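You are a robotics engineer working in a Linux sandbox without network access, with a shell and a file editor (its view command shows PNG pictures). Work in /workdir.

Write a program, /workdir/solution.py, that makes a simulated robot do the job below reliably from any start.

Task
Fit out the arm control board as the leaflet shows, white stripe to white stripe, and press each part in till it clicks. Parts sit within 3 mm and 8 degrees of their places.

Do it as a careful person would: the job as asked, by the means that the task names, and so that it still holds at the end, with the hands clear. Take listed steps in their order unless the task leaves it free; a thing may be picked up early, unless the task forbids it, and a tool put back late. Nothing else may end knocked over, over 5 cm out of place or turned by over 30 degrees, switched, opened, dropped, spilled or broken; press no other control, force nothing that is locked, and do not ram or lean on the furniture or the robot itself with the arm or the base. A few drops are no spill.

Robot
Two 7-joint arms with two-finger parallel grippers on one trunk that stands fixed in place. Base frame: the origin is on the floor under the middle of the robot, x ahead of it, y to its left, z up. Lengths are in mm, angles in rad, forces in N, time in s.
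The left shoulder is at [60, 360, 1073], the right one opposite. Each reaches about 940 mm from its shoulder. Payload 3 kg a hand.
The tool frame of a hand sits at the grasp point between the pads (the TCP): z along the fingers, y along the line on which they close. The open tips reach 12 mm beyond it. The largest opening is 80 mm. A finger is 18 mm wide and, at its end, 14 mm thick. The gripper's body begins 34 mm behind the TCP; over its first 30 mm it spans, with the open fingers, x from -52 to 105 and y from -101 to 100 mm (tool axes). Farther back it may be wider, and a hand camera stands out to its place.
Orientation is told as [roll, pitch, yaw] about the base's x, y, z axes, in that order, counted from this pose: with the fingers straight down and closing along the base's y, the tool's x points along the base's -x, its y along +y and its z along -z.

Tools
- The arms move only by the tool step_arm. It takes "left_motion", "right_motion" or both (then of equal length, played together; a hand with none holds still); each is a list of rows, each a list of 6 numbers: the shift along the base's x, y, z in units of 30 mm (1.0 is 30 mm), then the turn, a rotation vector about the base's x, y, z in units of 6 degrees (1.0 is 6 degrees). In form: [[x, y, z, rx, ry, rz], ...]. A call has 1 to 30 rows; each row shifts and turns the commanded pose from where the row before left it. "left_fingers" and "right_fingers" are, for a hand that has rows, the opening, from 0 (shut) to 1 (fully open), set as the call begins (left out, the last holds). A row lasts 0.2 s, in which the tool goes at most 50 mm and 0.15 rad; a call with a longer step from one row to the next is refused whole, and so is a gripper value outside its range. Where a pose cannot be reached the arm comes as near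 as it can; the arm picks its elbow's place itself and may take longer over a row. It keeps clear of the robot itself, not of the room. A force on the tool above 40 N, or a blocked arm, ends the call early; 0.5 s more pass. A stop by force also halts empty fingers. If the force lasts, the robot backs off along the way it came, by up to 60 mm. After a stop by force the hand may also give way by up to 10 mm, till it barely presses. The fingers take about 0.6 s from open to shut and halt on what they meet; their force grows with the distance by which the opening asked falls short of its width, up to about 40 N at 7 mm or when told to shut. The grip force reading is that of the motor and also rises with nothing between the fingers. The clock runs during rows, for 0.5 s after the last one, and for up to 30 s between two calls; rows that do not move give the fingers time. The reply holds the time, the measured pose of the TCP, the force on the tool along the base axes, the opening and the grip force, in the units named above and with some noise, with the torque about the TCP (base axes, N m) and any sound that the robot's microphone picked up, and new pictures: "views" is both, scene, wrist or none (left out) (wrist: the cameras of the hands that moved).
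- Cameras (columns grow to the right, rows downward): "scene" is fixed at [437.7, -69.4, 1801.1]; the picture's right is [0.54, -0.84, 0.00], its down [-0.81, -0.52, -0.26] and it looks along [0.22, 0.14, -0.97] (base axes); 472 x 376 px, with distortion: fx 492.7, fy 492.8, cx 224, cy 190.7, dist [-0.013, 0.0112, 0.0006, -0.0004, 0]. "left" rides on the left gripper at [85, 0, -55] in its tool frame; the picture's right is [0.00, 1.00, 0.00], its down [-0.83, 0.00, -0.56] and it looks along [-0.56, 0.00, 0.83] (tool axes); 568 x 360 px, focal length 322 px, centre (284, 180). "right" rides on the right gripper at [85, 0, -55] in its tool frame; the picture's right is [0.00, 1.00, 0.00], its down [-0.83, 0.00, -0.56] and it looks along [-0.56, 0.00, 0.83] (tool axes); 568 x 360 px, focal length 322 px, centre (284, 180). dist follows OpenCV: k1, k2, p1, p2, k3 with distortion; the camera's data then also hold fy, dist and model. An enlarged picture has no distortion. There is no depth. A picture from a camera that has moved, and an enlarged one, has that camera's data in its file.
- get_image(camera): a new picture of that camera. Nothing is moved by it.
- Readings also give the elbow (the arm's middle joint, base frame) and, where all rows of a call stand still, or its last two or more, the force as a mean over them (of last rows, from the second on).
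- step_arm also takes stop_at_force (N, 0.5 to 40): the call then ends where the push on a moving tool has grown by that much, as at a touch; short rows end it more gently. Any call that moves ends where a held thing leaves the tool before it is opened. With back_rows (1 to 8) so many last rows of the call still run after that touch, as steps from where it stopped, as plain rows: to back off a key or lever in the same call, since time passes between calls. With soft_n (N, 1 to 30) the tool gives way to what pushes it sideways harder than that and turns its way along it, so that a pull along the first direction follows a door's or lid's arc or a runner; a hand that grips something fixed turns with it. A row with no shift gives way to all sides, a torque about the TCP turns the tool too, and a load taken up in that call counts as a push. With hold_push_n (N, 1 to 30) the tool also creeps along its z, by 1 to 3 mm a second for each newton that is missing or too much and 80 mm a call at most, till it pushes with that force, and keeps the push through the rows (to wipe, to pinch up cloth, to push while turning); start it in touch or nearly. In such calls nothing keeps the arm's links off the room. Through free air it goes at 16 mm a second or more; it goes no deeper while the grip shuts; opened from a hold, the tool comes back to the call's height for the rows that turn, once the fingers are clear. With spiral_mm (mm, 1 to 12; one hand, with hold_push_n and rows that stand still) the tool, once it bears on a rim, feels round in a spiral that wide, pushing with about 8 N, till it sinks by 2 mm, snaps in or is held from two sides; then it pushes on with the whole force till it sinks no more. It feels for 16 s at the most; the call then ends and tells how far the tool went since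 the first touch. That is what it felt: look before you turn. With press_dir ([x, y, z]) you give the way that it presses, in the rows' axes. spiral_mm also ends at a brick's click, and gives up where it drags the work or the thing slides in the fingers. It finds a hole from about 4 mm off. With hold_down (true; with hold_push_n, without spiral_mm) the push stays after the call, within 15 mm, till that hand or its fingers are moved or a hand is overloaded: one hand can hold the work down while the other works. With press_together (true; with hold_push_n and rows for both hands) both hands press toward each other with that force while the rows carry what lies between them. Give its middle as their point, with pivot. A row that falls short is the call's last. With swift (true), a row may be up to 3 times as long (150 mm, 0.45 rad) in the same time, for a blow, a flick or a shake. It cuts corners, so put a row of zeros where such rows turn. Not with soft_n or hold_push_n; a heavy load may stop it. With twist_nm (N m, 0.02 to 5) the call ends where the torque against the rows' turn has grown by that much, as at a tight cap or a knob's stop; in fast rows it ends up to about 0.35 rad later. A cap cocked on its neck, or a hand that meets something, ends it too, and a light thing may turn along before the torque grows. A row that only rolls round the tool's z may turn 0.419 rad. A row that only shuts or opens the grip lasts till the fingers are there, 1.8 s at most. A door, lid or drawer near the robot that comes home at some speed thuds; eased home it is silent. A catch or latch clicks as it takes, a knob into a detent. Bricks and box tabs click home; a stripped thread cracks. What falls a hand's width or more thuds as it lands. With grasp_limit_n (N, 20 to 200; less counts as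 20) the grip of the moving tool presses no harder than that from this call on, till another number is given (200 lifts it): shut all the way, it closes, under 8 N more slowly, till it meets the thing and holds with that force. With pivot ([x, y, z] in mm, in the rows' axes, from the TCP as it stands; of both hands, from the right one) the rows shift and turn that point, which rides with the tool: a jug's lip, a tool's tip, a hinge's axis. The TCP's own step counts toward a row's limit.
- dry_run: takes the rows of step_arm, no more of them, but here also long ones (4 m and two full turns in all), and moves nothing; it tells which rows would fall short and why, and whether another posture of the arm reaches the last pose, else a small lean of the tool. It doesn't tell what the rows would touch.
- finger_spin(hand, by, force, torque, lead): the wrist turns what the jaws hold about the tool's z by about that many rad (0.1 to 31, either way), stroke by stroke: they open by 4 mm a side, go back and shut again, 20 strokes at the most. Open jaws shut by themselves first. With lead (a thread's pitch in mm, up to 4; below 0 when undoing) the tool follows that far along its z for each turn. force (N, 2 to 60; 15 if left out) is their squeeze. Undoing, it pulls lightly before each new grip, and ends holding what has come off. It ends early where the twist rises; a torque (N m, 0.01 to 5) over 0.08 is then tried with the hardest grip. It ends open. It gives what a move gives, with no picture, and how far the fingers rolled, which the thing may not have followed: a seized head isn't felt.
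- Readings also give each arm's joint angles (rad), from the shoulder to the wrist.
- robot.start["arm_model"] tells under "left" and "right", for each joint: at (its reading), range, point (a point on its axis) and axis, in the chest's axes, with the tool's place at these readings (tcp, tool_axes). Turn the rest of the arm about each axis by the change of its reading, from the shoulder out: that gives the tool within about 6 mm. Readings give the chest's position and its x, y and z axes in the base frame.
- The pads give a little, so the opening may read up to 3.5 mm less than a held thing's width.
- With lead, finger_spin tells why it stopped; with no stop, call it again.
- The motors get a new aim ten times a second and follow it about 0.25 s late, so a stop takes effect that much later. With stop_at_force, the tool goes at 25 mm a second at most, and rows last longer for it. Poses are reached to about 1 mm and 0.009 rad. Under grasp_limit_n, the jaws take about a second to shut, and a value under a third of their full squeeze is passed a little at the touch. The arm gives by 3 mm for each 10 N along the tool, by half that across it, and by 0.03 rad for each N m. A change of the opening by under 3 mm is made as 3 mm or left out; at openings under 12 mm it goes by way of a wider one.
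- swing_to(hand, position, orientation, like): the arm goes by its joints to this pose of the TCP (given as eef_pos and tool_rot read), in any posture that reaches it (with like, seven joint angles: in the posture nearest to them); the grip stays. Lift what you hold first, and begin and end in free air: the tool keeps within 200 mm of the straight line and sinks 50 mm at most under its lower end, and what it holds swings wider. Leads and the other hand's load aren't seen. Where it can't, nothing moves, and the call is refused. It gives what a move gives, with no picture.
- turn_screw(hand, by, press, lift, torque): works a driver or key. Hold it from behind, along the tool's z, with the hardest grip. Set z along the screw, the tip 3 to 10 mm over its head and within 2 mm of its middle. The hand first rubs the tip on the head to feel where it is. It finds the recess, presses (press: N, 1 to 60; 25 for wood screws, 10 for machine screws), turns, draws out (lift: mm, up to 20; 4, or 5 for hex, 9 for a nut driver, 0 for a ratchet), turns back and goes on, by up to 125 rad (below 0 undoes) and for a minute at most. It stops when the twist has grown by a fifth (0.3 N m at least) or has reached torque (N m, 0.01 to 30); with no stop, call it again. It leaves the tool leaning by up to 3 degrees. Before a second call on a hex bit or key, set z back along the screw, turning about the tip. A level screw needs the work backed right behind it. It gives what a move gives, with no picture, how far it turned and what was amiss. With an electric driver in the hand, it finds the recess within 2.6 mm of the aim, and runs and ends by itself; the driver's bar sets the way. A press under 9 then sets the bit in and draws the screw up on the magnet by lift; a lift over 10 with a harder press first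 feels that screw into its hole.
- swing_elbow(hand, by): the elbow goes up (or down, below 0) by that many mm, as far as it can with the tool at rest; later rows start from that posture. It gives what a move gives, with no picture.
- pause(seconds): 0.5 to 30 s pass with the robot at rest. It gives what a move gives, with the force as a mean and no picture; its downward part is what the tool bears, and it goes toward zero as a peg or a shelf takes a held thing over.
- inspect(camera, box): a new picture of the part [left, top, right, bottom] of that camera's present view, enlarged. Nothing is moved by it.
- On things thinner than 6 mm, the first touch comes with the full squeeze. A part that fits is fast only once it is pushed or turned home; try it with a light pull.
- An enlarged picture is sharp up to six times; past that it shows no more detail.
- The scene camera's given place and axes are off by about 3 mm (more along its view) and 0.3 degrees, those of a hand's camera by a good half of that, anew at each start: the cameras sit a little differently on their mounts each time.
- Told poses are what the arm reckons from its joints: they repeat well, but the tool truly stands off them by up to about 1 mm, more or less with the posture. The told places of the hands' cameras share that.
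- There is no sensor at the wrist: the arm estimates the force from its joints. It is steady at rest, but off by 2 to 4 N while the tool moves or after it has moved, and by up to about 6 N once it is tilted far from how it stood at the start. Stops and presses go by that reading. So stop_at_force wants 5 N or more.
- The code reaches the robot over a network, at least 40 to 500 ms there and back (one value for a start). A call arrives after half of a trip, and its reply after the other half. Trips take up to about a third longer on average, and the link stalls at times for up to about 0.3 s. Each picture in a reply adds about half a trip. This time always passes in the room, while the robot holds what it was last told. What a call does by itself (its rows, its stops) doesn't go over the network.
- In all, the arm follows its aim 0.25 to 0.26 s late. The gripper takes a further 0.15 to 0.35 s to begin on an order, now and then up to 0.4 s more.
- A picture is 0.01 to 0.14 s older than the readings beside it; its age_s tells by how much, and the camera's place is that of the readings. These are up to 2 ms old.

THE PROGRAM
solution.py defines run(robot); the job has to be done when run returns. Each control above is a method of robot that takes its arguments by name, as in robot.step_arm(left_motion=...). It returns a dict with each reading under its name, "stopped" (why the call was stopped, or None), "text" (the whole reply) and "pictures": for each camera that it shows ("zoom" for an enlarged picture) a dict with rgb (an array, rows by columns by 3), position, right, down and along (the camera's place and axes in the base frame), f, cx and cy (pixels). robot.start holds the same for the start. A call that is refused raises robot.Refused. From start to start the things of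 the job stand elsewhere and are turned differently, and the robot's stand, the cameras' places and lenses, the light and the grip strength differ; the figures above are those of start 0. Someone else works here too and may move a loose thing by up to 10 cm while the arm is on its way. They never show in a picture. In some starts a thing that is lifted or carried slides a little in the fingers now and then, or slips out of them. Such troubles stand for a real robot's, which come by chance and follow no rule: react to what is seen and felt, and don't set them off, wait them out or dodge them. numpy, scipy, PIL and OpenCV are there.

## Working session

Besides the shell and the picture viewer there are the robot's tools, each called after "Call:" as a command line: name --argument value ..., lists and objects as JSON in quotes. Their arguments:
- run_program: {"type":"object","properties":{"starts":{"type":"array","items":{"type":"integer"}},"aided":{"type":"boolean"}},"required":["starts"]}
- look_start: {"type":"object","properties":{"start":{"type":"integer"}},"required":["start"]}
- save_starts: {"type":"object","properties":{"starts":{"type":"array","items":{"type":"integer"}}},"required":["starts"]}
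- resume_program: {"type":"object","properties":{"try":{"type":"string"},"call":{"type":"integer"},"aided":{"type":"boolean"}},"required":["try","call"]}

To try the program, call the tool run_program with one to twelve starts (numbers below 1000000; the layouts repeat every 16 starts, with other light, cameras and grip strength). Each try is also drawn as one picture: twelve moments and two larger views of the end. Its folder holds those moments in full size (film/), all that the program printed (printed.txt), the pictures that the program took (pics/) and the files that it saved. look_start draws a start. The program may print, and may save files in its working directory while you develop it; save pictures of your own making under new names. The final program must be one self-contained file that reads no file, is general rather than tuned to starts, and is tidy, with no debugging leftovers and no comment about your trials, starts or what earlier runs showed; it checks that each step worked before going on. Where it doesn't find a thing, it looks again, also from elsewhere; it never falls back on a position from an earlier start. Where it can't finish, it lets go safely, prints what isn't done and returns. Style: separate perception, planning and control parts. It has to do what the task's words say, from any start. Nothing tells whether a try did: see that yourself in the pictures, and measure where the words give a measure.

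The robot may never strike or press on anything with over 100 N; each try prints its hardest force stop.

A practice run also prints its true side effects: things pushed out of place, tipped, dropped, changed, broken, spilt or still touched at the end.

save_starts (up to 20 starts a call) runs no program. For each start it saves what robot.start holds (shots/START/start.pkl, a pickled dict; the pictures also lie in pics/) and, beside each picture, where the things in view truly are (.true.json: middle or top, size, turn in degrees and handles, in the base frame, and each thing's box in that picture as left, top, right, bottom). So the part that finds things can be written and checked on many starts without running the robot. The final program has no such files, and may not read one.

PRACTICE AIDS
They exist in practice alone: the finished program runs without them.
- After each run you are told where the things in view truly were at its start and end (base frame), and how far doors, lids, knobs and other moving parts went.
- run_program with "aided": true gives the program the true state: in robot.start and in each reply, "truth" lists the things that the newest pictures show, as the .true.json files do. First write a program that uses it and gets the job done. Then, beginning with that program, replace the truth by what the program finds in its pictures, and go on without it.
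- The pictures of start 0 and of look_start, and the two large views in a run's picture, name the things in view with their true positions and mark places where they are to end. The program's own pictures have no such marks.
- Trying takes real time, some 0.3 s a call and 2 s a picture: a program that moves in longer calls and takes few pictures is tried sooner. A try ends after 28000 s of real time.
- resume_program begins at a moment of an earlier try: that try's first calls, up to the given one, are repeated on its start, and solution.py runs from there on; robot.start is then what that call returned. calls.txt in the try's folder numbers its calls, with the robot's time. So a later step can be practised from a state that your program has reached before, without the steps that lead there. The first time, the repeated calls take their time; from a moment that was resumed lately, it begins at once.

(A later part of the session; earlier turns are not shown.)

```bash
cd /workdir; cat > tab.py <<'E'
import json,sys,pickle
for s in range(16):
    seen={}
    for c in ['scene','left','right']:
        for t in json.load(open(f'shots/{s}/pics/000_{c}.true.json'))['things']:
            seen[(t['name'],tuple(t['centre']))]=t
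    st=pickle.load(open(f'shots/{s}/start.pkl','rb'))
    print('start',s,len(seen),st['left_eef_pos'],st['right_eef_pos'],st['pictures']['scene']['position'],st['pictures']['scene']['rgb'].shape,st['pictures']['left']['rgb'].shape, st['pictures']['left']['f'], st['chest position'])
    for k in sorted(seen):
        t=seen[k]; print('   ',t['name'],t['centre'],t['size'],t['yaw'],t.get('tilt'),t['foot_top_z'],{a:b for a,b in t.items() if a not in('name','centre','size','yaw','tilt','foot_top_z','box')})
E
python3 tab.py; python3 -c "
from PIL import Image
ims=[Image.open(f'shots/{s}/pics/000_scene.png') for s in range(16)]
for k in range(2):
  W=Image.new('RGB',(472*3,376*3))
  for i,im in enumerate(ims[k*8:k*8+8]): W.paste(im,((i%3)*472,(i//3)*376))
  W.save(f'pics/scenes{k}.png')
"
```

```text
start 0 16 [401.5, 401.9, 1011.9] [408.0, -42.1, 1068.0] [ 437.7  -69.4 1801.1] (376, 472, 3) (360, 568, 3) 321.9 [-0.0, -0.2, 1072.9]
    arming plug [833.0, -234.0, 747.0] [20.0, 10.0, 31.0] -102.0 82 [739.0, 754.0] {}
    blade fuse [550.0, -71.0, 744.0] [19.0, 5.0, 19.0] 11.0 90 [742.0, 747.0] {}
    blade fuse [566.0, 84.0, 744.0] [19.0, 5.0, 19.0] -167.0 90 [742.0, 747.0] {}
    cooling fan [490.0, 330.0, 762.0] [86.0, 40.0, 41.0] 156.0 1 [740.0, 783.0] {}
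    motor plug [482.0, 74.0, 747.0] [22.0, 10.0, 21.0] -88.0 90 [742.0, 752.0] {}
    motor plug [506.0, 241.0, 747.0] [22.0, 10.0, 21.0] -32.0 90 [742.0, 752.0] {}
    motor plug [671.0, 308.0, 747.0] [22.0, 10.0, 21.0] -6.0 90 [742.0, 752.0] {}
    motor plug [823.0, 209.0, 747.0] [22.0, 10.0, 21.0] -44.0 90 [742.0, 752.0] {}
    network module [609.0, -256.0, 750.0] [20.0, 30.0, 16.0] 99.0 0 [742.0, 758.0] {}
    plug-in relay [507.0, 35.0, 754.0] [19.0, 15.0, 22.0] -89.0 123 [742.0, 767.0] {}
    plug-in relay [531.0, 135.0, 750.0] [19.0, 15.0, 22.0] 137.0 90 [742.0, 757.0] {}
    processor module [498.0, -70.0, 750.0] [23.0, 42.0, 16.0] -78.0 0 [742.0, 758.0] {}
    stepper driver [474.0, 180.0, 750.0] [16.0, 23.0, 22.0] -15.0 97 [741.0, 759.0] {}
    stepper driver [584.0, 332.0, 750.0] [16.0, 23.0, 22.0] -111.0 97 [741.0, 759.0] {}
    stepper driver [587.0, 150.0, 750.0] [16.0, 23.0, 22.0] -78.0 97 [741.0, 759.0] {}
    stepper driver [797.0, 148.0, 750.0] [16.0, 23.0, 22.0] 91.0 97 [741.0, 759.0] {}
start 1 16 [541.5, 300.3, 1019.6] [664.1, -178.6, 1056.2] [ 300.3  -13.  1727.6] (376, 472, 3) (360, 568, 3) 321.9 [0.2, 0.0, 1073.1]
    arming plug [703.0, -252.0, 747.0] [20.0, 10.0, 31.0] -127.0 90 [742.0, 752.0] {}
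    blade fuse [614.0, 62.0, 752.0] [19.0, 5.0, 19.0] 7.0 90 [750.0, 755.0] {}
    blade fuse [616.0, -237.0, 744.0] [19.0, 5.0, 19.0] -170.0 90 [742.0, 747.0] {}
    cooling fan [672.0, 327.0, 763.0] [86.0, 40.0, 41.0] 164.0 0 [742.0, 783.0] {}
    motor plug [508.0, 312.0, 747.0] [22.0, 10.0, 21.0] 39.0 90 [742.0, 752.0] {}
    motor plug [584.0, -38.0, 747.0] [22.0, 10.0, 21.0] -139.0 90 [742.0, 752.0] {}
    motor plug [762.0, 326.0, 747.0] [22.0, 10.0, 21.0] 13.0 90 [742.0, 752.0] {}
    motor plug [809.0, 308.0, 747.0] [22.0, 10.0, 21.0] -37.0 90 [742.0, 752.0] {}
    network module [723.0, 170.0, 752.0] [20.0, 30.0, 16.0] -82.0 90 [742.0, 762.0] {}
    plug-in relay [767.0, -262.0, 750.0] [19.0, 15.0, 22.0] 162.0 90 [742.0, 757.0] {}
    plug-in relay [781.0, -31.0, 758.0] [19.0, 15.0, 22.0] -149.0 90 [750.0, 765.0] {}
    processor module [491.0, 132.0, 750.0] [23.0, 42.0, 16.0] -62.0 0 [742.0, 758.0] {}
    stepper driver [505.0, 219.0, 750.0] [16.0, 23.0, 22.0] 26.0 97 [741.0, 759.0] {}
    stepper driver [513.0, -50.0, 750.0] [16.0, 23.0, 22.0] -169.0 97 [741.0, 759.0] {}
    stepper driver [567.0, 124.0, 750.0] [16.0, 23.0, 22.0] -144.0 97 [741.0, 759.0] {}
    stepper driver [798.0, 148.0, 753.0] [16.0, 23.0, 22.0] 15.0 180 [742.0, 764.0] {}
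start 2 16 [452.5, 355.3, 1040.0] [405.9, -59.4, 1070.3] [ 310.2   84.2 1767.6] (376, 472, 3) (360, 568, 3) 321.9 [0.0, 0.1, 1073.1]
    arming plug [587.0, -96.0, 751.0] [20.0, 10.0, 31.0] 47.0 106 [739.0, 764.0] {}
    blade fuse [396.0, -199.0, 744.0] [19.0, 5.0, 19.0] 32.0 90 [742.0, 747.0] {}
    blade fuse [476.0, 105.0, 744.0] [19.0, 5.0, 19.0] -73.0 90 [742.0, 747.0] {}
    cooling fan [375.0, -102.0, 762.0] [86.0, 40.0, 41.0] -120.0 1 [740.0, 783.0] {}
    motor plug [382.0, 77.0, 747.0] [22.0, 10.0, 21.0] -128.0 90 [742.0, 752.0] {}
    motor plug [394.0, 303.0, 747.0] [22.0, 10.0, 21.0] -174.0 90 [742.0, 752.0] {}
    motor plug [618.0, 373.0, 745.0] [22.0, 10.0, 21.0] -175.0 90 [740.0, 750.0] {}
    motor plug [642.0, 308.0, 747.0] [22.0, 10.0, 21.0] 4.0 90 [742.0, 752.0] {}
    network module [466.0, -64.0, 750.0] [20.0, 30.0, 16.0] 43.0 0 [742.0, 758.0] {}
    plug-in relay [509.0, 4.0, 758.0] [19.0, 15.0, 22.0] 99.0 90 [750.0, 765.0] {}
    plug-in relay [570.0, -245.0, 750.0] [19.0, 15.0, 22.0] 32.0 90 [742.0, 757.0] {}
    processor module [720.0, -16.0, 750.0] [23.0, 42.0, 16.0] -154.0 180 [742.0, 758.0] {}
    stepper driver [400.0, 222.0, 750.0] [16.0, 23.0, 22.0] -10.0 97 [741.0, 759.0] {}
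    stepper driver [504.0, 317.0, 750.0] [16.0, 23.0, 22.0] -82.0 97 [741.0, 759.0] {}
    stepper driver [568.0, 328.0, 750.0] [16.0, 23.0, 22.0] -19.0 97 [741.0, 759.0] {}
    stepper driver [662.0, 171.0, 752.0] [16.0, 23.0, 22.0] 94.0 119 [736.0, 767.0] {}
start 3 16 [499.0, 270.1, 1027.6] [557.7, -120.6, 1034.4] [  87.4   19.3 1711.7] (376, 472, 3) (360, 568, 3) 321.9 [-0.2, 0.1, 1073.1]
    arming plug [348.0, -187.0, 747.0] [20.0, 10.0, 31.0] -25.0 90 [742.0, 752.0] {}
    blade fuse [422.0, 19.0, 744.0] [19.0, 5.0, 19.0] -51.0 90 [742.0, 747.0] {}
    blade fuse [524.0, -85.0, 752.0] [19.0, 5.0, 19.0] 152.0 90 [750.0, 755.0] {}
    cooling fan [467.0, 138.0, 766.0] [86.0, 40.0, 41.0] -118.0 6 [741.0, 792.0] {}
    motor plug [397.0, 311.0, 747.0] [22.0, 10.0, 21.0] 33.0 90 [742.0, 752.0] {}
    motor plug [460.0, 68.0, 755.0] [22.0, 10.0, 21.0] -180.0 90 [750.0, 760.0] {}
    motor plug [596.0, 164.0, 751.0] [22.0, 10.0, 21.0] 0.0 44 [740.0, 762.0] {}
    motor plug [651.0, 326.0, 747.0] [22.0, 10.0, 21.0] -55.0 90 [742.0, 752.0] {}
    network module [477.0, -264.0, 750.0] [20.0, 30.0, 16.0] -118.0 10 [739.0, 761.0] {}
    plug-in relay [397.0, 108.0, 750.0] [19.0, 15.0, 22.0] -52.0 90 [742.0, 757.0] {}
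    plug-in relay [574.0, -96.0, 754.0] [19.0, 15.0, 22.0] 148.0 60 [739.0, 768.0] {}
    processor module [590.0, -267.0, 750.0] [23.0, 42.0, 16.0] -170.0 6 [740.0, 760.0] {}
    stepper driver [327.0, 145.0, 750.0] [16.0, 23.0, 22.0] 173.0 97 [741.0, 759.0] {}
    stepper driver [377.0, -58.0, 750.0] [16.0, 23.0, 22.0] 107.0 97 [741.0, 759.0] {}
    stepper driver [442.0, -26.0, 753.0] [16.0, 23.0, 22.0] -170.0 102 [740.0, 767.0] {}
    stepper driver [604.0, 316.0, 750.0] [16.0, 23.0, 22.0] -103.0 97 [741.0, 759.0] {}
start 4 16 [598.7, 255.4, 1014.7] [555.4, -216.2, 1067.7] [ 400.    19.  1765.1] (376, 472, 3) (360, 568, 3) 321.9 [0.1, 0.0, 1073.1]
    arming plug [753.0, -124.0, 747.0] [20.0, 10.0, 31.0] -20.0 90 [742.0, 752.0] {}
    blade fuse [437.0, -255.0, 744.0] [19.0, 5.0, 19.0] 79.0 90 [742.0, 747.0] {}
    blade fuse [510.0, -130.0, 744.0] [19.0, 5.0, 19.0] -78.0 90 [742.0, 747.0] {}
    cooling fan [446.0, 88.0, 762.0] [86.0, 40.0, 41.0] 167.0 1 [740.0, 783.0] {}
    motor plug [535.0, 28.0, 747.0] [22.0, 10.0, 21.0] -95.0 90 [742.0, 752.0] {}
    motor plug [726.0, 112.0, 752.0] [22.0, 10.0, 21.0] -23.0 54 [739.0, 766.0] {}
    motor plug [735.0, 264.0, 747.0] [22.0, 10.0, 21.0] 142.0 90 [742.0, 752.0] {}
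    motor plug [771.0, 120.0, 747.0] [22.0, 10.0, 21.0] -106.0 90 [742.0, 752.0] {}
    network module [589.0, 120.0, 752.0] [20.0, 30.0, 16.0] 75.0 90 [742.0, 762.0] {}
    plug-in relay [472.0, -128.0, 750.0] [19.0, 15.0, 22.0] 161.0 90 [742.0, 757.0] {}
    plug-in relay [728.0, -70.0, 758.0] [19.0, 15.0, 22.0] -80.0 90 [750.0, 765.0] {}
    processor module [630.0, -322.0, 749.0] [23.0, 42.0, 16.0] -31.0 4 [740.0, 759.0] {}
    stepper driver [428.0, -59.0, 750.0] [16.0, 23.0, 22.0] -147.0 97 [741.0, 759.0] {}
    stepper driver [542.0, -101.0, 750.0] [16.0, 23.0, 22.0] 153.0 97 [741.0, 759.0] {}
    stepper driver [558.0, -56.0, 756.0] [16.0, 23.0, 22.0] 23.0 90 [748.0, 764.0] {}
    stepper driver [748.0, 14.0, 750.0] [16.0, 23.0, 22.0] 36.0 97 [741.0, 759.0] {}
start 5 16 [493.1, 330.3, 1088.1] [536.5, -173.0, 1017.6] [ 360.5   51.4 1737.9] (376, 472, 3) (360, 568, 3) 321.9 [0.2, -0.1, 1072.9]
    arming plug [788.0, 11.0, 752.0] [20.0, 10.0, 31.0] 154.0 101 [740.0, 764.0] {}
    blade fuse [476.0, -90.0, 744.0] [19.0, 5.0, 19.0] -41.0 90 [742.0, 747.0] {}
    blade fuse [544.0, -30.0, 744.0] [19.0, 5.0, 19.0] -154.0 90 [742.0, 747.0] {}
    cooling fan [535.0, 85.0, 770.0] [86.0, 40.0, 41.0] -90.0 0 [750.0, 791.0] {}
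    motor plug [478.0, 121.0, 747.0] [22.0, 10.0, 21.0] -28.0 90 [742.0, 752.0] {}
    motor plug [486.0, 346.0, 747.0] [22.0, 10.0, 21.0] 125.0 90 [742.0, 752.0] {}
    motor plug [638.0, 361.0, 747.0] [22.0, 10.0, 21.0] -156.0 90 [742.0, 752.0] {}
    motor plug [839.0, 337.0, 746.0] [22.0, 10.0, 21.0] 11.0 91 [740.0, 752.0] {}
    network module [654.0, -188.0, 753.0] [20.0, 30.0, 16.0] -13.0 23 [740.0, 766.0] {}
    plug-in relay [704.0, -202.0, 750.0] [19.0, 15.0, 22.0] 162.0 90 [742.0, 757.0] {}
    plug-in relay [792.0, 206.0, 752.0] [19.0, 15.0, 22.0] -64.0 53 [739.0, 765.0] {}
    processor module [512.0, -167.0, 754.0] [23.0, 42.0, 16.0] 137.0 12 [741.0, 766.0] {}
    stepper driver [482.0, 198.0, 750.0] [16.0, 23.0, 22.0] 81.0 97 [741.0, 759.0] {}
    stepper driver [575.0, 14.0, 750.0] [16.0, 23.0, 22.0] -160.0 97 [741.0, 759.0] {}
    stepper driver [576.0, 176.0, 750.0] [16.0, 23.0, 22.0] -178.0 97 [741.0, 759.0] {}
    stepper driver [750.0, 391.0, 749.0] [16.0, 23.0, 22.0] 146.0 95 [739.0, 759.0] {}
start 6 16 [600.0, 349.6, 1066.0] [572.6, -129.8, 1016.9] [ 162.9  195.  1736.3] (376, 472, 3) (360, 568, 3) 321.9 [-0.2, 0.0, 1072.9]
    arming plug [601.0, -94.0, 752.0] [20.0, 10.0, 31.0] -98.0 87 [742.0, 761.0] {}
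    blade fuse [421.0, 143.0, 744.0] [19.0, 5.0, 19.0] -45.0 90 [742.0, 747.0] {}
    blade fuse [706.0, 36.0, 744.0] [19.0, 5.0, 19.0] -68.0 90 [742.0, 747.0] {}
    cooling fan [679.0, 158.0, 763.0] [86.0, 40.0, 41.0] -18.0 23 [737.0, 790.0] {}
    motor plug [399.0, 247.0, 747.0] [22.0, 10.0, 21.0] -65.0 90 [742.0, 752.0] {}
    motor plug [465.0, -61.0, 747.0] [22.0, 10.0, 21.0] 100.0 90 [742.0, 752.0] {}
    motor plug [465.0, 130.0, 747.0] [22.0, 10.0, 21.0] -160.0 90 [742.0, 752.0] {}
    motor plug [546.0, 333.0, 747.0] [22.0, 10.0, 21.0] -109.0 90 [742.0, 752.0] {}
    network module [401.0, -9.0, 750.0] [20.0, 30.0, 16.0] 93.0 0 [742.0, 758.0] {}
    plug-in relay [527.0, -93.0, 756.0] [19.0, 15.0, 22.0] 19.0 130 [742.0, 770.0] {}
    plug-in relay [692.0, -244.0, 750.0] [19.0, 15.0, 22.0] 24.0 90 [742.0, 757.0] {}
    processor module [479.0, -261.0, 750.0] [23.0, 42.0, 16.0] -167.0 0 [742.0, 758.0] {}
    stepper driver [378.0, 304.0, 750.0] [16.0, 23.0, 22.0] -119.0 97 [741.0, 759.0] {}
    stepper driver [501.0, 9.0, 754.0] [16.0, 23.0, 22.0] 165.0 89 [742.0, 767.0] {}
    stepper driver [636.0, 340.0, 749.0] [16.0, 23.0, 22.0] 33.0 93 [739.0, 759.0] {}
    stepper driver [697.0, 311.0, 750.0] [16.0, 23.0, 22.0] -108.0 97 [741.0, 759.0] {}
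start 7 16 [470.7, 263.4, 1017.9] [531.9, -222.5, 1094.5] [ 381.9  -39.7 1779.9] (376, 472, 3) (360, 568, 3) 321.9 [-0.0, 0.0, 1073.0]
    arming plug [588.0, -46.0, 751.0] [20.0, 10.0, 31.0] -19.0 117 [738.0, 764.0] {}
    blade fuse [473.0, -198.0, 744.0] [19.0, 5.0, 19.0] -157.0 90 [742.0, 747.0] {}
    blade fuse [764.0, 89.0, 744.0] [19.0, 5.0, 19.0] -118.0 90 [742.0, 747.0] {}
    cooling fan [432.0, -72.0, 762.0] [86.0, 40.0, 41.0] 1.0 1 [740.0, 783.0] {}
    motor plug [524.0, 129.0, 747.0] [22.0, 10.0, 21.0] 6.0 90 [742.0, 752.0] {}
    motor plug [561.0, 74.0, 755.0] [22.0, 10.0, 21.0] -13.0 90 [750.0, 760.0] {}
    motor plug [700.0, 217.0, 750.0] [22.0, 10.0, 21.0] 180.0 105 [742.0, 757.0] {}
    motor plug [769.0, 344.0, 747.0] [22.0, 10.0, 21.0] -64.0 90 [742.0, 752.0] {}
    network module [456.0, 32.0, 752.0] [20.0, 30.0, 16.0] -169.0 18 [741.0, 763.0] {}
    plug-in relay [542.0, 174.0, 751.0] [19.0, 15.0, 22.0] 148.0 90 [742.0, 761.0] {}
    plug-in relay [687.0, -219.0, 749.0] [19.0, 15.0, 22.0] 104.0 88 [740.0, 759.0] {}
    processor module [483.0, -21.0, 750.0] [23.0, 42.0, 16.0] -93.0 0 [742.0, 758.0] {}
    stepper driver [452.0, 185.0, 750.0] [16.0, 23.0, 22.0] 76.0 97 [741.0, 759.0] {}
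    stepper driver [452.0, 262.0, 750.0] [16.0, 23.0, 22.0] -61.0 97 [741.0, 759.0] {}
    stepper driver [597.0, 393.0, 748.0] [16.0, 23.0, 22.0] 71.0 87 [740.0, 757.0] {}
    stepper driver [655.0, 215.0, 754.0] [16.0, 23.0, 22.0] 88.0 121 [739.0, 769.0] {}
start 8 16 [605.9, 232.3, 1014.2] [533.2, -132.5, 1079.0] [ 134.  -664.1 1453.2] (376, 472, 3) (360, 568, 3) 321.9 [-0.1, 0.1, 1073.1]
    arming plug [387.0, -295.0, 747.0] [20.0, 10.0, 31.0] 8.0 90 [742.0, 752.0] {}
    blade fuse [465.0, 72.0, 752.0] [19.0, 5.0, 19.0] 10.0 90 [750.0, 755.0] {}
    blade fuse [676.0, -24.0, 744.0] [19.0, 5.0, 19.0] 123.0 90 [742.0, 747.0] {}
    cooling fan [455.0, -60.0, 766.0] [86.0, 40.0, 41.0] 101.0 6 [742.0, 791.0] {}
    motor plug [347.0, 13.0, 747.0] [22.0, 10.0, 21.0] 38.0 90 [742.0, 752.0] {}
    motor plug [424.0, 117.0, 747.0] [22.0, 10.0, 21.0] 179.0 90 [742.0, 752.0] {}
    motor plug [478.0, 280.0, 747.0] [22.0, 10.0, 21.0] -23.0 90 [742.0, 752.0] {}
    motor plug [576.0, 260.0, 747.0] [22.0, 10.0, 21.0] -137.0 90 [742.0, 752.0] {}
    network module [660.0, -48.0, 750.0] [20.0, 30.0, 16.0] 9.0 180 [742.0, 758.0] {}
    plug-in relay [379.0, 74.0, 750.0] [19.0, 15.0, 22.0] 28.0 90 [742.0, 757.0] {}
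    plug-in relay [644.0, 14.0, 750.0] [19.0, 15.0, 22.0] 177.0 90 [742.0, 757.0] {}
    processor module [682.0, -292.0, 750.0] [23.0, 42.0, 16.0] -65.0 6 [740.0, 760.0] {}
    stepper driver [373.0, 120.0, 750.0] [16.0, 23.0, 22.0] -11.0 97 [741.0, 759.0] {}
    stepper driver [385.0, -116.0, 750.0] [16.0, 23.0, 22.0] 17.0 97 [741.0, 759.0] {}
    stepper driver [466.0, -135.0, 758.0] [16.0, 23.0, 22.0] -116.0 101 [748.0, 768.0] {}
    stepper driver [655.0, 100.0, 750.0] [16.0, 23.0, 22.0] 69.0 97 [741.0, 759.0] {}
start 9 16 [535.9, 160.3, 1022.1] [595.8, -275.8, 1001.7] [  39.1   35.8 2022.6] (376, 472, 3) (360, 568, 3) 321.9 [-0.0, 0.0, 1072.8]
    arming plug [388.0, -240.0, 747.0] [20.0, 10.0, 31.0] 138.0 90 [742.0, 752.0] {}
    blade fuse [406.0, -294.0, 744.0] [19.0, 5.0, 19.0] -27.0 90 [742.0, 747.0] {}
    blade fuse [623.0, -193.0, 749.0] [19.0, 5.0, 19.0] 101.0 85 [741.0, 757.0] {}
    cooling fan [488.0, -72.0, 760.0] [86.0, 40.0, 41.0] -103.0 49 [732.0, 789.0] {}
    motor plug [380.0, 148.0, 747.0] [22.0, 10.0, 21.0] -28.0 90 [742.0, 752.0] {}
    motor plug [404.0, -4.0, 747.0] [22.0, 10.0, 21.0] -100.0 90 [742.0, 752.0] {}
    motor plug [701.0, 40.0, 747.0] [22.0, 10.0, 21.0] 163.0 90 [742.0, 752.0] {}
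    motor plug [737.0, 102.0, 746.0] [22.0, 10.0, 21.0] 61.0 95 [740.0, 753.0] {}
    network module [478.0, -362.0, 750.0] [20.0, 30.0, 16.0] 10.0 0 [742.0, 758.0] {}
    plug-in relay [430.0, -177.0, 750.0] [19.0, 15.0, 22.0] -15.0 90 [742.0, 757.0] {}
    plug-in relay [568.0, -344.0, 750.0] [19.0, 15.0, 22.0] 36.0 90 [742.0, 757.0] {}
    processor module [366.0, -131.0, 750.0] [23.0, 42.0, 16.0] -52.0 0 [742.0, 758.0] {}
    stepper driver [381.0, 206.0, 750.0] [16.0, 23.0, 22.0] -60.0 97 [741.0, 759.0] {}
    stepper driver [409.0, 46.0, 750.0] [16.0, 23.0, 22.0] 121.0 97 [741.0, 759.0] {}
    stepper driver [643.0, 53.0, 758.0] [16.0, 23.0, 22.0] 22.0 97 [749.0, 767.0] {}
    stepper driver [674.0, -19.0, 758.0] [16.0, 23.0, 22.0] 10.0 99 [748.0, 767.0] {}
start 10 16 [455.0, 392.3, 998.3] [564.7, -3.0, 1044.1] [ 353.   229.5 1732.7] (376, 472, 3) (360, 568, 3) 321.9 [0.1, 0.1, 1073.1]
    arming plug [521.0, -41.0, 754.0] [20.0, 10.0, 31.0] 140.0 68 [740.0, 767.0] {}
    ball caster [488.0, 548.0, 760.0] [26.0, 26.0, 33.0] -90.0 0 [744.0, 777.0] {}
    blade fuse [417.0, -22.0, 744.0] [19.0, 5.0, 19.0] 176.0 90 [742.0, 747.0] {}
    blade fuse [662.0, 36.0, 744.0] [19.0, 5.0, 19.0] 159.0 90 [742.0, 747.0] {}
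    cooling fan [377.0, 148.0, 763.0] [86.0, 40.0, 41.0] 11.0 0 [742.0, 783.0] {}
    motor plug [360.0, 236.0, 747.0] [22.0, 10.0, 21.0] 130.0 90 [742.0, 752.0] {}
    motor plug [451.0, 385.0, 747.0] [22.0, 10.0, 21.0] 154.0 98 [740.0, 754.0] {}
    motor plug [568.0, 382.0, 747.0] [22.0, 10.0, 21.0] 50.0 90 [742.0, 752.0] {}
    network module [322.0, 61.0, 750.0] [20.0, 30.0, 16.0] 14.0 0 [742.0, 758.0] {}
    plug-in relay [425.0, 24.0, 750.0] [19.0, 15.0, 22.0] -51.0 90 [742.0, 757.0] {}
    plug-in relay [650.0, 90.0, 750.0] [19.0, 15.0, 22.0] 81.0 90 [742.0, 757.0] {}
    processor module [324.0, -102.0, 750.0] [23.0, 42.0, 16.0] -49.0 0 [742.0, 758.0] {}
    stepper driver [314.0, 278.0, 750.0] [16.0, 23.0, 22.0] -141.0 95 [739.0, 761.0] {}
    stepper driver [445.0, 131.0, 753.0] [16.0, 23.0, 22.0] -168.0 102 [740.0, 767.0] {}
    stepper driver [623.0, 364.0, 750.0] [16.0, 23.0, 22.0] -154.0 97 [741.0, 759.0] {}
    stepper driver [658.0, 160.0, 750.0] [16.0, 23.0, 22.0] 33.0 97 [741.0, 759.0] {}
start 11 16 [514.9, 254.3, 1042.1] [497.1, -292.6, 1011.1] [ 448.1 -218.4 1786.5] (376, 472, 3) (360, 568, 3) 321.9 [0.0, 0.0, 1073.1]
    arming plug [794.0, -183.0, 750.0] [20.0, 10.0, 31.0] 123.0 107 [739.0, 762.0] {}
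    blade fuse [470.0, -7.0, 744.0] [19.0, 5.0, 19.0] 3.0 90 [742.0, 747.0] {}
    blade fuse [796.0, -343.0, 744.0] [19.0, 5.0, 19.0] 48.0 90 [742.0, 747.0] {}
    cooling fan [550.0, 35.0, 763.0] [86.0, 40.0, 41.0] -93.0 0 [742.0, 783.0] {}
    motor plug [485.0, 65.0, 747.0] [22.0, 10.0, 21.0] 85.0 90 [742.0, 752.0] {}
    motor plug [487.0, 162.0, 747.0] [22.0, 10.0, 21.0] 175.0 90 [742.0, 752.0] {}
    motor plug [631.0, 231.0, 747.0] [22.0, 10.0, 21.0] 115.0 90 [742.0, 752.0] {}
    motor plug [805.0, -112.0, 747.0] [22.0, 10.0, 21.0] -165.0 90 [742.0, 752.0] {}
    network module [684.0, -372.0, 749.0] [20.0, 30.0, 16.0] 59.0 8 [740.0, 758.0] {}
    plug-in relay [630.0, -374.0, 749.0] [19.0, 15.0, 22.0] -88.0 90 [740.0, 757.0] {}
    plug-in relay [815.0, 5.0, 750.0] [19.0, 15.0, 22.0] -47.0 90 [742.0, 757.0] {}
    processor module [563.0, -345.0, 754.0] [23.0, 42.0, 16.0] 42.0 12 [741.0, 766.0] {}
    stepper driver [568.0, -157.0, 750.0] [16.0, 23.0, 22.0] -118.0 97 [741.0, 759.0] {}
    stepper driver [594.0, -78.0, 752.0] [16.0, 23.0, 22.0] 174.0 119 [736.0, 767.0] {}
    stepper driver [677.0, 225.0, 750.0] [16.0, 23.0, 22.0] 86.0 97 [741.0, 759.0] {}
    stepper driver [806.0, 231.0, 750.0] [16.0, 23.0, 22.0] -28.0 97 [741.0, 759.0] {}
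start 12 16 [669.9, 156.5, 1015.0] [506.9, -256.4, 1046.8] [ 303.  -151.1 1710.7] (376, 472, 3) (360, 568, 3) 321.9 [0.0, -0.0, 1073.0]
    arming plug [649.0, -241.0, 747.0] [20.0, 10.0, 31.0] -74.0 90 [742.0, 752.0] {}
    blade fuse [385.0, -68.0, 744.0] [19.0, 5.0, 19.0] -103.0 90 [742.0, 747.0] {}
    blade fuse [531.0, -254.0, 744.0] [19.0, 5.0, 19.0] 96.0 90 [742.0, 747.0] {}
    cooling fan [647.0, -94.0, 763.0] [86.0, 40.0, 41.0] 11.0 38 [734.0, 793.0] {}
    motor plug [401.0, 214.0, 747.0] [22.0, 10.0, 21.0] 12.0 90 [742.0, 752.0] {}
    motor plug [645.0, 309.0, 747.0] [22.0, 10.0, 21.0] -141.0 90 [742.0, 752.0] {}
    motor plug [709.0, 316.0, 747.0] [22.0, 10.0, 21.0] 166.0 90 [742.0, 752.0] {}
    motor plug [722.0, 189.0, 747.0] [22.0, 10.0, 21.0] 164.0 90 [742.0, 752.0] {}
    network module [402.0, 33.0, 753.0] [20.0, 30.0, 16.0] 145.0 17 [740.0, 766.0] {}
    plug-in relay [700.0, -251.0, 750.0] [19.0, 15.0, 22.0] -88.0 90 [742.0, 757.0] {}
    plug-in relay [717.0, -188.0, 754.0] [19.0, 15.0, 22.0] 128.0 120 [742.0, 766.0] {}
    processor module [494.0, -10.0, 753.0] [23.0, 42.0, 16.0] -131.0 27 [741.0, 766.0] {}
    stepper driver [412.0, 146.0, 750.0] [16.0, 23.0, 22.0] 180.0 97 [741.0, 759.0] {}
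    stepper driver [455.0, 125.0, 750.0] [16.0, 23.0, 22.0] 115.0 97 [741.0, 759.0] {}
    stepper driver [459.0, -74.0, 750.0] [16.0, 23.0, 22.0] -57.0 97 [741.0, 759.0] {}
    stepper driver [510.0, 65.0, 758.0] [16.0, 23.0, 22.0] 29.0 97 [749.0, 767.0] {}
start 13 16 [491.8, 246.6, 1082.5] [589.8, -131.7, 1034.8] [ 415.  -671.1 1405.7] (376, 472, 3) (360, 568, 3) 321.9 [-0.1, 0.1, 1072.9]
    arming plug [830.0, -217.0, 747.0] [20.0, 10.0, 31.0] 25.0 90 [742.0, 752.0] {}
    blade fuse [546.0, -82.0, 744.0] [19.0, 5.0, 19.0] -30.0 90 [742.0, 747.0] {}
    blade fuse [608.0, -37.0, 752.0] [19.0, 5.0, 19.0] 64.0 90 [750.0, 755.0] {}
    cooling fan [520.0, -13.0, 757.0] [86.0, 40.0, 41.0] 131.0 66 [730.0, 784.0] {}
    motor plug [471.0, 202.0, 747.0] [22.0, 10.0, 21.0] -95.0 90 [742.0, 752.0] {}
    motor plug [506.0, 191.0, 747.0] [22.0, 10.0, 21.0] 44.0 90 [742.0, 752.0] {}
    motor plug [549.0, 132.0, 747.0] [22.0, 10.0, 21.0] 136.0 90 [742.0, 752.0] {}
    motor plug [638.0, 337.0, 747.0] [22.0, 10.0, 21.0] -72.0 87 [740.0, 754.0] {}
    network module [810.0, -77.0, 750.0] [20.0, 30.0, 16.0] 146.0 0 [742.0, 758.0] {}
    plug-in relay [502.0, 75.0, 750.0] [19.0, 15.0, 22.0] -168.0 90 [742.0, 757.0] {}
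    plug-in relay [624.0, -235.0, 754.0] [19.0, 15.0, 22.0] 0.0 122 [742.0, 767.0] {}
    processor module [802.0, -25.0, 750.0] [23.0, 42.0, 16.0] 90.0 0 [742.0, 758.0] {}
    stepper driver [501.0, 304.0, 750.0] [16.0, 23.0, 22.0] 116.0 97 [741.0, 759.0] {}
    stepper driver [668.0, -93.0, 754.0] [16.0, 23.0, 22.0] -93.0 62 [741.0, 767.0] {}
    stepper driver [696.0, 166.0, 754.0] [16.0, 23.0, 22.0] 124.0 106 [740.0, 769.0] {}
    stepper driver [797.0, 106.0, 750.0] [16.0, 23.0, 22.0] -80.0 97 [741.0, 759.0] {}
start 14 16 [564.8, 206.1, 1083.2] [521.5, -327.5, 1093.2] [ 187.7  -19.  1743.6] (376, 472, 3) (360, 568, 3) 321.9 [0.1, 0.2, 1073.1]
    arming plug [552.0, -245.0, 751.0] [20.0, 10.0, 31.0] -14.0 121 [737.0, 765.0] {}
    blade fuse [443.0, -227.0, 744.0] [19.0, 5.0, 19.0] 141.0 90 [742.0, 747.0] {}
    blade fuse [704.0, -411.0, 744.0] [19.0, 5.0, 19.0] 164.0 90 [742.0, 747.0] {}
    cooling fan [479.0, -206.0, 762.0] [86.0, 40.0, 41.0] -123.0 180 [742.0, 783.0] {}
    motor plug [381.0, -176.0, 747.0] [22.0, 10.0, 21.0] 140.0 90 [742.0, 752.0] {}
    motor plug [444.0, 178.0, 747.0] [22.0, 10.0, 21.0] 73.0 90 [742.0, 752.0] {}
    motor plug [628.0, 169.0, 747.0] [22.0, 10.0, 21.0] 82.0 90 [742.0, 752.0] {}
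    motor plug [699.0, -175.0, 747.0] [22.0, 10.0, 21.0] 36.0 90 [742.0, 752.0] {}
    network module [477.0, -19.0, 750.0] [20.0, 30.0, 16.0] -13.0 0 [742.0, 758.0] {}
    plug-in relay [425.0, -18.0, 750.0] [19.0, 15.0, 22.0] 165.0 90 [742.0, 757.0] {}
    plug-in relay [557.0, 15.0, 755.0] [19.0, 15.0, 22.0] 177.0 124 [742.0, 767.0] {}
    processor module [658.0, -420.0, 750.0] [23.0, 42.0, 16.0] 3.0 5 [740.0, 760.0] {}
    stepper driver [356.0, 105.0, 748.0] [16.0, 23.0, 22.0] 146.0 88 [740.0, 757.0] {}
    stepper driver [481.0, -63.0, 750.0] [16.0, 23.0, 22.0] 91.0 97 [741.0, 759.0] {}
    stepper driver [694.0, -49.0, 750.0] [16.0, 23.0, 22.0] 151.0 97 [741.0, 759.0] {}
    stepper driver [717.0, 49.0, 750.0] [16.0, 23.0, 22.0] -104.0 97 [741.0, 759.0] {}
start 15 16 [579.4, 287.0, 986.7] [546.8, -173.4, 1050.9] [ 182.5   69.  1710.6] (376, 472, 3) (360, 568, 3) 321.9 [0.1, 0.1, 1073.0]
    arming plug [687.0, -312.0, 747.0] [20.0, 10.0, 31.0] 47.0 90 [742.0, 752.0] {}
    blade fuse [502.0, 56.0, 744.0] [19.0, 5.0, 19.0] 119.0 90 [742.0, 747.0] {}
    blade fuse [622.0, -141.0, 749.0] [19.0, 5.0, 19.0] 166.0 52 [740.0, 759.0] {}
    cooling fan [440.0, -189.0, 757.0] [86.0, 40.0, 41.0] -66.0 66 [730.0, 784.0] {}
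    motor plug [451.0, 23.0, 747.0] [22.0, 10.0, 21.0] 96.0 90 [742.0, 752.0] {}
    motor plug [457.0, 172.0, 747.0] [22.0, 10.0, 21.0] -8.0 90 [742.0, 752.0] {}
    motor plug [523.0, 98.0, 747.0] [22.0, 10.0, 21.0] 162.0 90 [742.0, 752.0] {}
    motor plug [579.0, 113.0, 753.0] [22.0, 10.0, 21.0] -134.0 103 [743.0, 763.0] {}
    network module [428.0, -35.0, 750.0] [20.0, 30.0, 16.0] -134.0 0 [742.0, 758.0] {}
    plug-in relay [567.0, -287.0, 754.0] [19.0, 15.0, 22.0] 28.0 123 [742.0, 767.0] {}
    plug-in relay [743.0, -127.0, 753.0] [19.0, 15.0, 22.0] -13.0 90 [742.0, 765.0] {}
    processor module [461.0, 73.0, 750.0] [23.0, 42.0, 16.0] -135.0 0 [742.0, 758.0] {}
    stepper driver [457.0, 266.0, 750.0] [16.0, 23.0, 22.0] -41.0 97 [741.0, 759.0] {}
    stepper driver [526.0, -112.0, 750.0] [16.0, 23.0, 22.0] -91.0 97 [741.0, 759.0] {}
    stepper driver [550.0, -37.0, 753.0] [16.0, 23.0, 22.0] 180.0 120 [741.0, 766.0] {}
    stepper driver [602.0, 273.0, 750.0] [16.0, 23.0, 22.0] 35.0 97 [741.0, 759.0] {}
```

View /workdir/pics/scenes0.png

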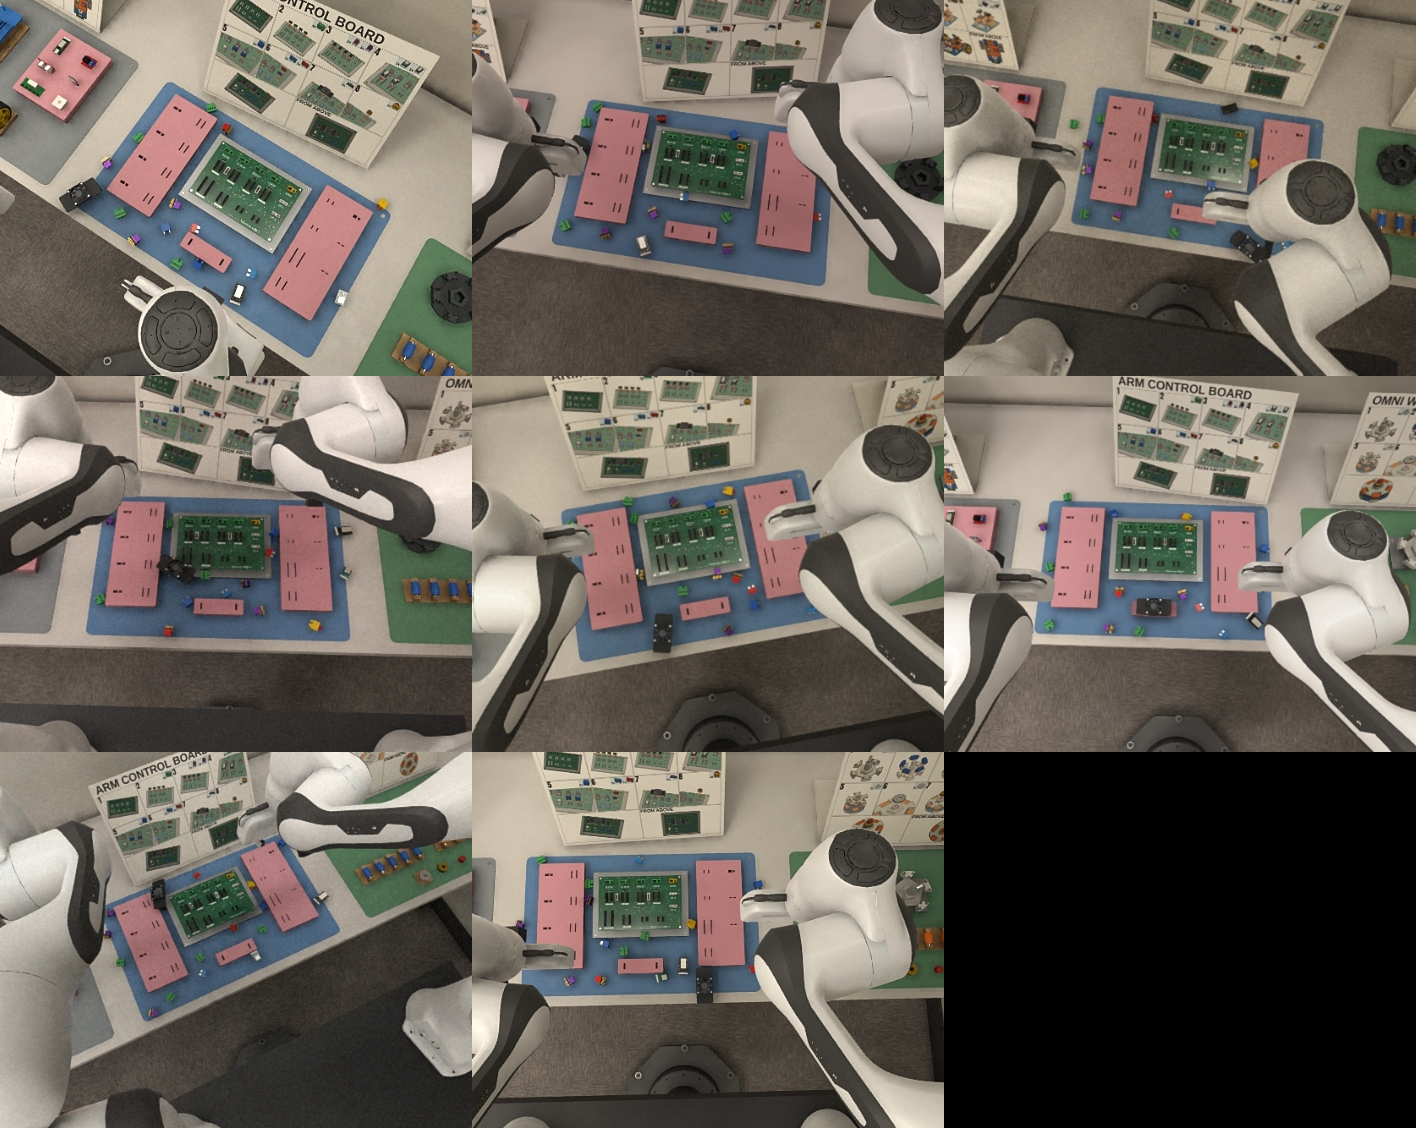

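View /workdir/pics/scenes1.png

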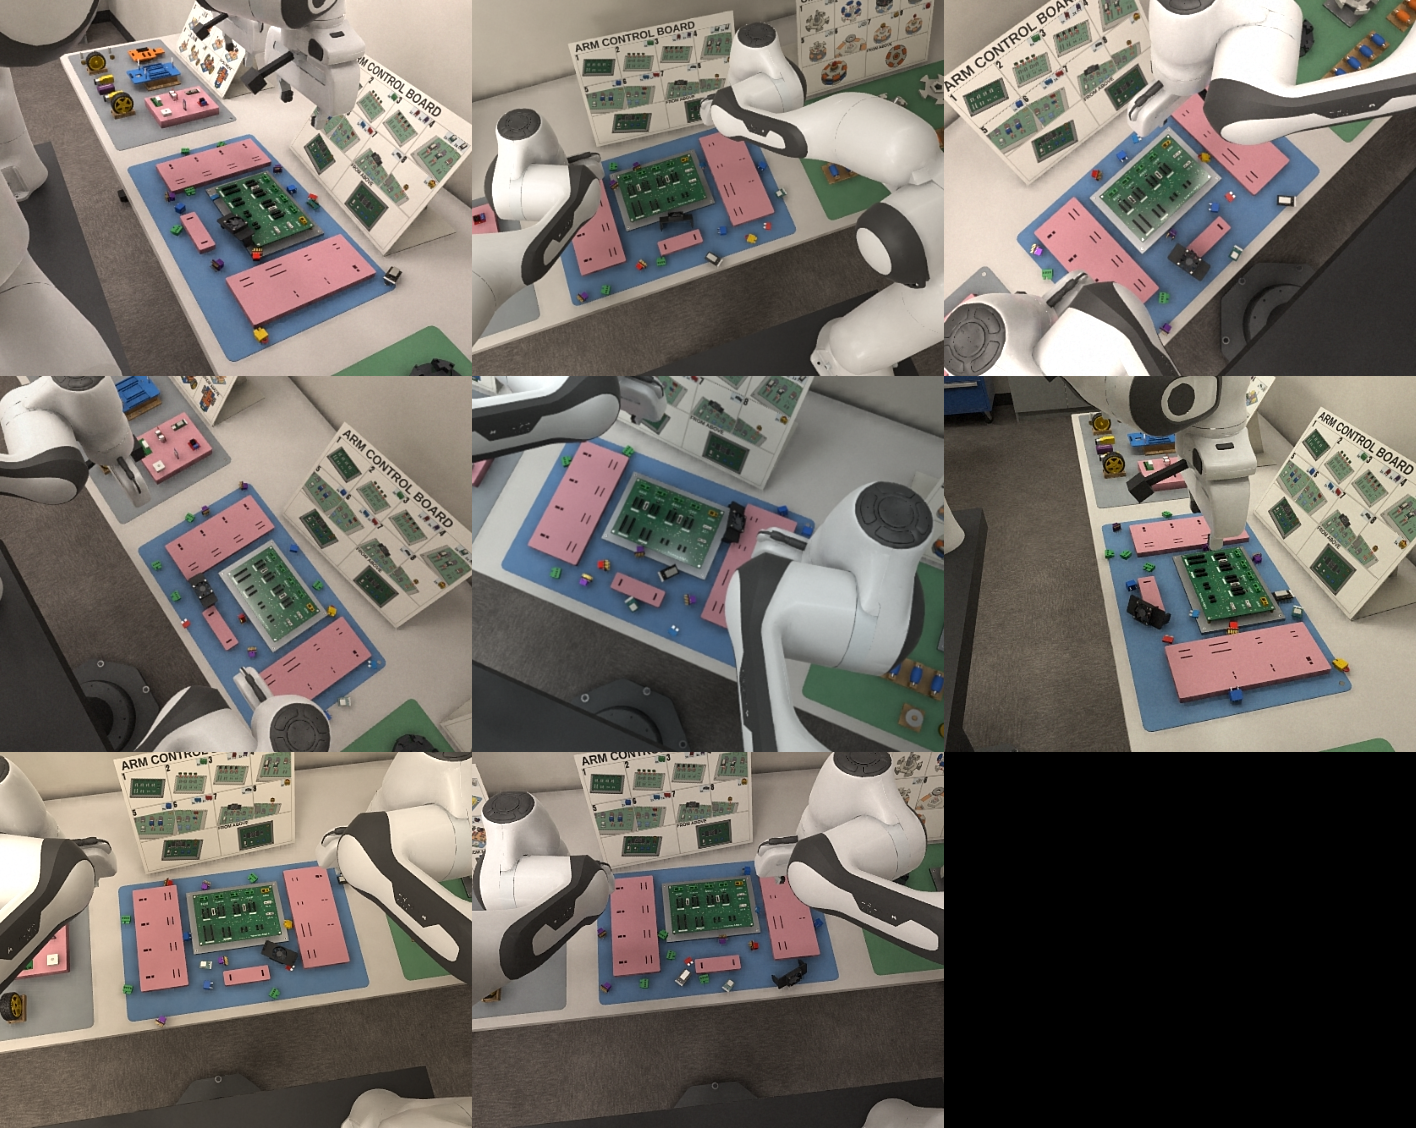

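```bash
mkdir -p /workdir/dev && cd /workdir && cat > dev/base.py <<'E'
import numpy as np, pickle, cv2, time
from scipy.spatial.transform import Rotation as Rot
R0=np.diag([-1.,1,-1])
def rmat(rpy): return Rot.from_euler('xyz',rpy).as_matrix()@R0
def Rz(d): return Rot.from_euler('z',d,degrees=True).as_matrix()
def Ry(d): return Rot.from_euler('y',d,degrees=True).as_matrix()
def Rx(d): return Rot.from_euler('x',d,degrees=True).as_matrix()
class Arm:
    def __init__(s,robot,side):
        s.r=robot; s.side=side; s.last=robot.start
        s.p=np.array(robot.start[side+'_eef_pos'],float); s.R=rmat(robot.start[side+'_tool_rot'])
    def meas(s): return np.array(s.last[s.side+'_eef_pos'],float), rmat(s.last[s.side+'_tool_rot'])
    def go(s,p,R=None,step=40,astep=0.13,fingers=None,still=0,**kw):
        p=np.array(p,float); R=s.R if R is None else R
        d=p-s.p; rv=Rot.from_matrix(R@s.R.T).as_rotvec()
        n=max(1,int(np.ceil(max(np.linalg.norm(d)/step,np.linalg.norm(rv)/astep))))
        rows=[list(d/n/30)+list(np.degrees(rv)/n/6)]*n+[[0]*6]*still
        while rows:
            a={s.side+'_motion':rows[:30]}; rows=rows[30:]
            if fingers is not None: a[s.side+'_fingers']=fingers
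            s.last=s.r.step_arm(**a,**kw)
            if s.last['stopped']:
                print('stopped',s.last['stopped']); s.p,s.R=s.meas(); return s.last
        s.p,s.R=p,R
        return s.last
def save(name,rep):
    pickle.dump(rep,open(name+'.pkl','wb'))
E
cat dev/base.py > solution.py; cat >> solution.py <<'E'
def run(robot):
    print(robot.start['truth'])
    L=Arm(robot,'left'); R=Arm(robot,'right')
    L.go([400,480,1050])
    # leaflet
    R.go([640,-20,1020],Ry(-30)@R0)
    r=robot.get_image(camera='right'); save('leaf',r); print(r['text'])
    for i,b in enumerate([[100,0,384,180],[250,0,534,180],[100,150,384,330],[250,150,534,330]]):
        r=robot.inspect(camera='right',box=b); print(r['text']); 
    r=robot.inspect(camera='scene',box=[195,0,445,170]); print(r['text'])
    R.go([680,30,900],Ry(34)@R0)
    r=robot.get_image(camera='right'); save('board',r); print(r['text']); print(r['truth'])
    r=robot.inspect(camera='right',box=[100,50,468,310]); print(r['text'])
E
```

```text
(no output)
```

Call:
run_program --starts '[0]' --aided true

```text
start 0: the program ran to its end; ended at 7 s after 11 calls; force stops 0; side effects: none; picture: runs/003_start0/film.png
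truly, at the start (base frame, mm): stepper driver middle [587.0, 150.0, 750.0], turned -78.0 degrees; motor plug middle [506.0, 241.0, 747.0], turned -32.0 degrees; stepper driver middle [474.0, 180.0, 750.0], turned -15.0 degrees; motor plug middle [823.0, 209.0, 747.0], turned -44.0 degrees; stepper driver middle [797.0, 148.0, 750.0], turned 91.0 degrees; motor plug middle [671.0, 308.0, 747.0], turned -6.0 degrees; stepper driver middle [584.0, 332.0, 750.0], turned -111.0 degrees; motor plug middle [482.0, 74.0, 747.0], turned -88.0 degrees; arming plug middle [833.0, -234.0, 747.0], turned -102.0 degrees; blade fuse middle [566.0, 84.0, 744.0], turned -167.0 degrees; blade fuse middle [550.0, -71.0, 744.0], turned 11.0 degrees; plug-in relay middle [507.0, 35.0, 754.0], turned -89.0 degrees; plug-in relay middle [531.0, 135.0, 750.0], turned 137.0 degrees; processor module middle [498.0, -70.0, 750.0], turned -78.0 degrees; network module middle [609.0, -256.0, 750.0], turned 99.0 degrees; cooling fan middle [490.0, 330.0, 762.0], turned 156.0 degrees
truly, at the end (base frame, mm): stepper driver middle [587.0, 150.0, 750.0], turned -78.0 degrees; motor plug middle [506.0, 241.0, 747.0], turned -32.0 degrees; stepper driver middle [474.0, 180.0, 750.0], turned -15.0 degrees; motor plug middle [823.0, 209.0, 747.0], turned -44.0 degrees; stepper driver middle [797.0, 148.0, 750.0], turned 91.0 degrees; motor plug middle [671.0, 308.0, 747.0], turned -6.0 degrees; stepper driver middle [584.0, 332.0, 750.0], turned -111.0 degrees; motor plug middle [482.0, 74.0, 747.0], turned -88.0 degrees; arming plug middle [833.0, -234.0, 747.0], turned -102.0 degrees; blade fuse middle [566.0, 84.0, 744.0], turned -167.0 degrees; blade fuse middle [550.0, -71.0, 744.0],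 turned 11.0 degrees; plug-in relay middle [507.0, 35.0, 754.0], turned -89.0 degrees; plug-in relay middle [531.0, 135.0, 750.0], turned 137.0 degrees; processor module middle [498.0, -70.0, 750.0], turned -78.0 degrees; network module middle [609.0, -256.0, 750.0], turned 99.0 degrees; cooling fan middle [490.0, 330.0, 762.0], turned 156.0 degrees
 f, cx and cy of its own
2.00 times; it has an f, cx and cy of its own
2.00 times; it has an f, cx and cy of its own
1.88 times; it has an f, cx and cy of its own
taken
[{'name': 'stepper driver', 'centre': [587.0, 150.0, 750.0], 'size': [16.0, 23.0, 22.0], 'yaw': -78.0, 'tilt': 97, 'foot_top_z': [741.0, 759.0]}, {'name': 'motor plug', 'centre': [506.0, 241.0, 747.0], 'size': [22.0, 10.0, 21.0], 'yaw': -32.0, 'tilt': 90, 'foot_top_z': [742.0, 752.0]}, {'name': 'stepper driver', 'centre': [474.0, 180.0, 750.0], 'size': [16.0, 23.0, 22.0], 'yaw': -15.0, 'tilt': 97, 'foot_top_z': [741.0, 759.0]}, {'name': 'motor plug', 'centre': [823.0, 209.0, 747.0], 'size': [22.0, 10.0, 21.0], 'yaw': -44.0, 'tilt': 90, 'foot_top_z': [742.0, 752.0]}, {'name': 'stepper driver', 'centre': [797.0, 148.0, 750.0], 'size': [16.0, 23.0, 22.0], 'yaw': 91.0, 'tilt': 97, 'foot_top_z': [741.0, 759.0]}, {'name': 'motor plug', 'centre': [671.0, 308.0, 747.0], 'size': [22.0, 10.0, 21.0], 'yaw': -6.0, 'tilt': 90, 'foot_top_z': [742.0, 752.0]}, {'name': 'stepper driver', 'centre': [584.0, 332.0, 750.0], 'size': [16.0, 23.0, 22.0], 'yaw': -111.0, 'tilt': 97, 'foot_top_z': [741.0, 759.0]}, {'name': 'motor plug', 'centre': [482.0, 74.0, 747.0], 'size': [22.0, 10.0, 21.0], 'yaw': -88.0, 'tilt': 90, 'foot_top_z': [742.0, 752.0]}, {'name': 'arming plug', 'centre': [833.0, -234.0, 747.0], 'size': [20.0, 10.0, 31.0], 'yaw': -102.0, 'tilt': 82, 'foot_top_z': [739.0, 754.0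]}, {'name': 'blade fuse', 'centre': [566.0, 84.0, 744.0], 'size': [19.0, 5.0, 19.0], 'yaw': -167.0, 'tilt': 90, 'foot_top_z': [742.0, 747.0]}, {'name': 'blade fuse', 'centre': [550.0, -71.0, 744.0], 'size': [19.0, 5.0, 19.0], 'yaw': 11.0, 'tilt': 90, 'foot_top_z': [742.0, 747.0]}, {'name': 'plug-in relay', 'centre': [507.0, 35.0, 754.0], 'size': [19.0, 15.0, 22.0], 'yaw': -89.0, 'tilt': 123, 'foot_top_z': [742.0, 767.0]}, {'name': 'plug-in relay', 'centre': [531.0, 135.0, 750.0], 'size': [19.0, 15.0, 22.0], 'yaw': 137.0, 'tilt': 90, 'foot_top_z': [742.0, 757.0]}, {'name': 'processor module', 'centre': [498.0, -70.0, 750.0], 'size': [23.0, 42.0, 16.0], 'yaw': -78.0, 'tilt': 0, 'foot_top_z': [742.0, 758.0]}, {'name': 'network module', 'centre': [609.0, -256.0, 750.0], 'size': [20.0, 30.0, 16.0], 'yaw': 99.0, 'tilt': 0, 'foot_top_z': [742.0, 758.0]}, {'name': 'cooling fan', 'centre': [490.0, 330.0, 762.0], 'size': [86.0, 40.0, 41.0], 'yaw': 156.0, 'tilt': 1, 'foot_top_z': [740.0, 783.0]}]
1.38 times; it has an f, cx and cy of its own
```

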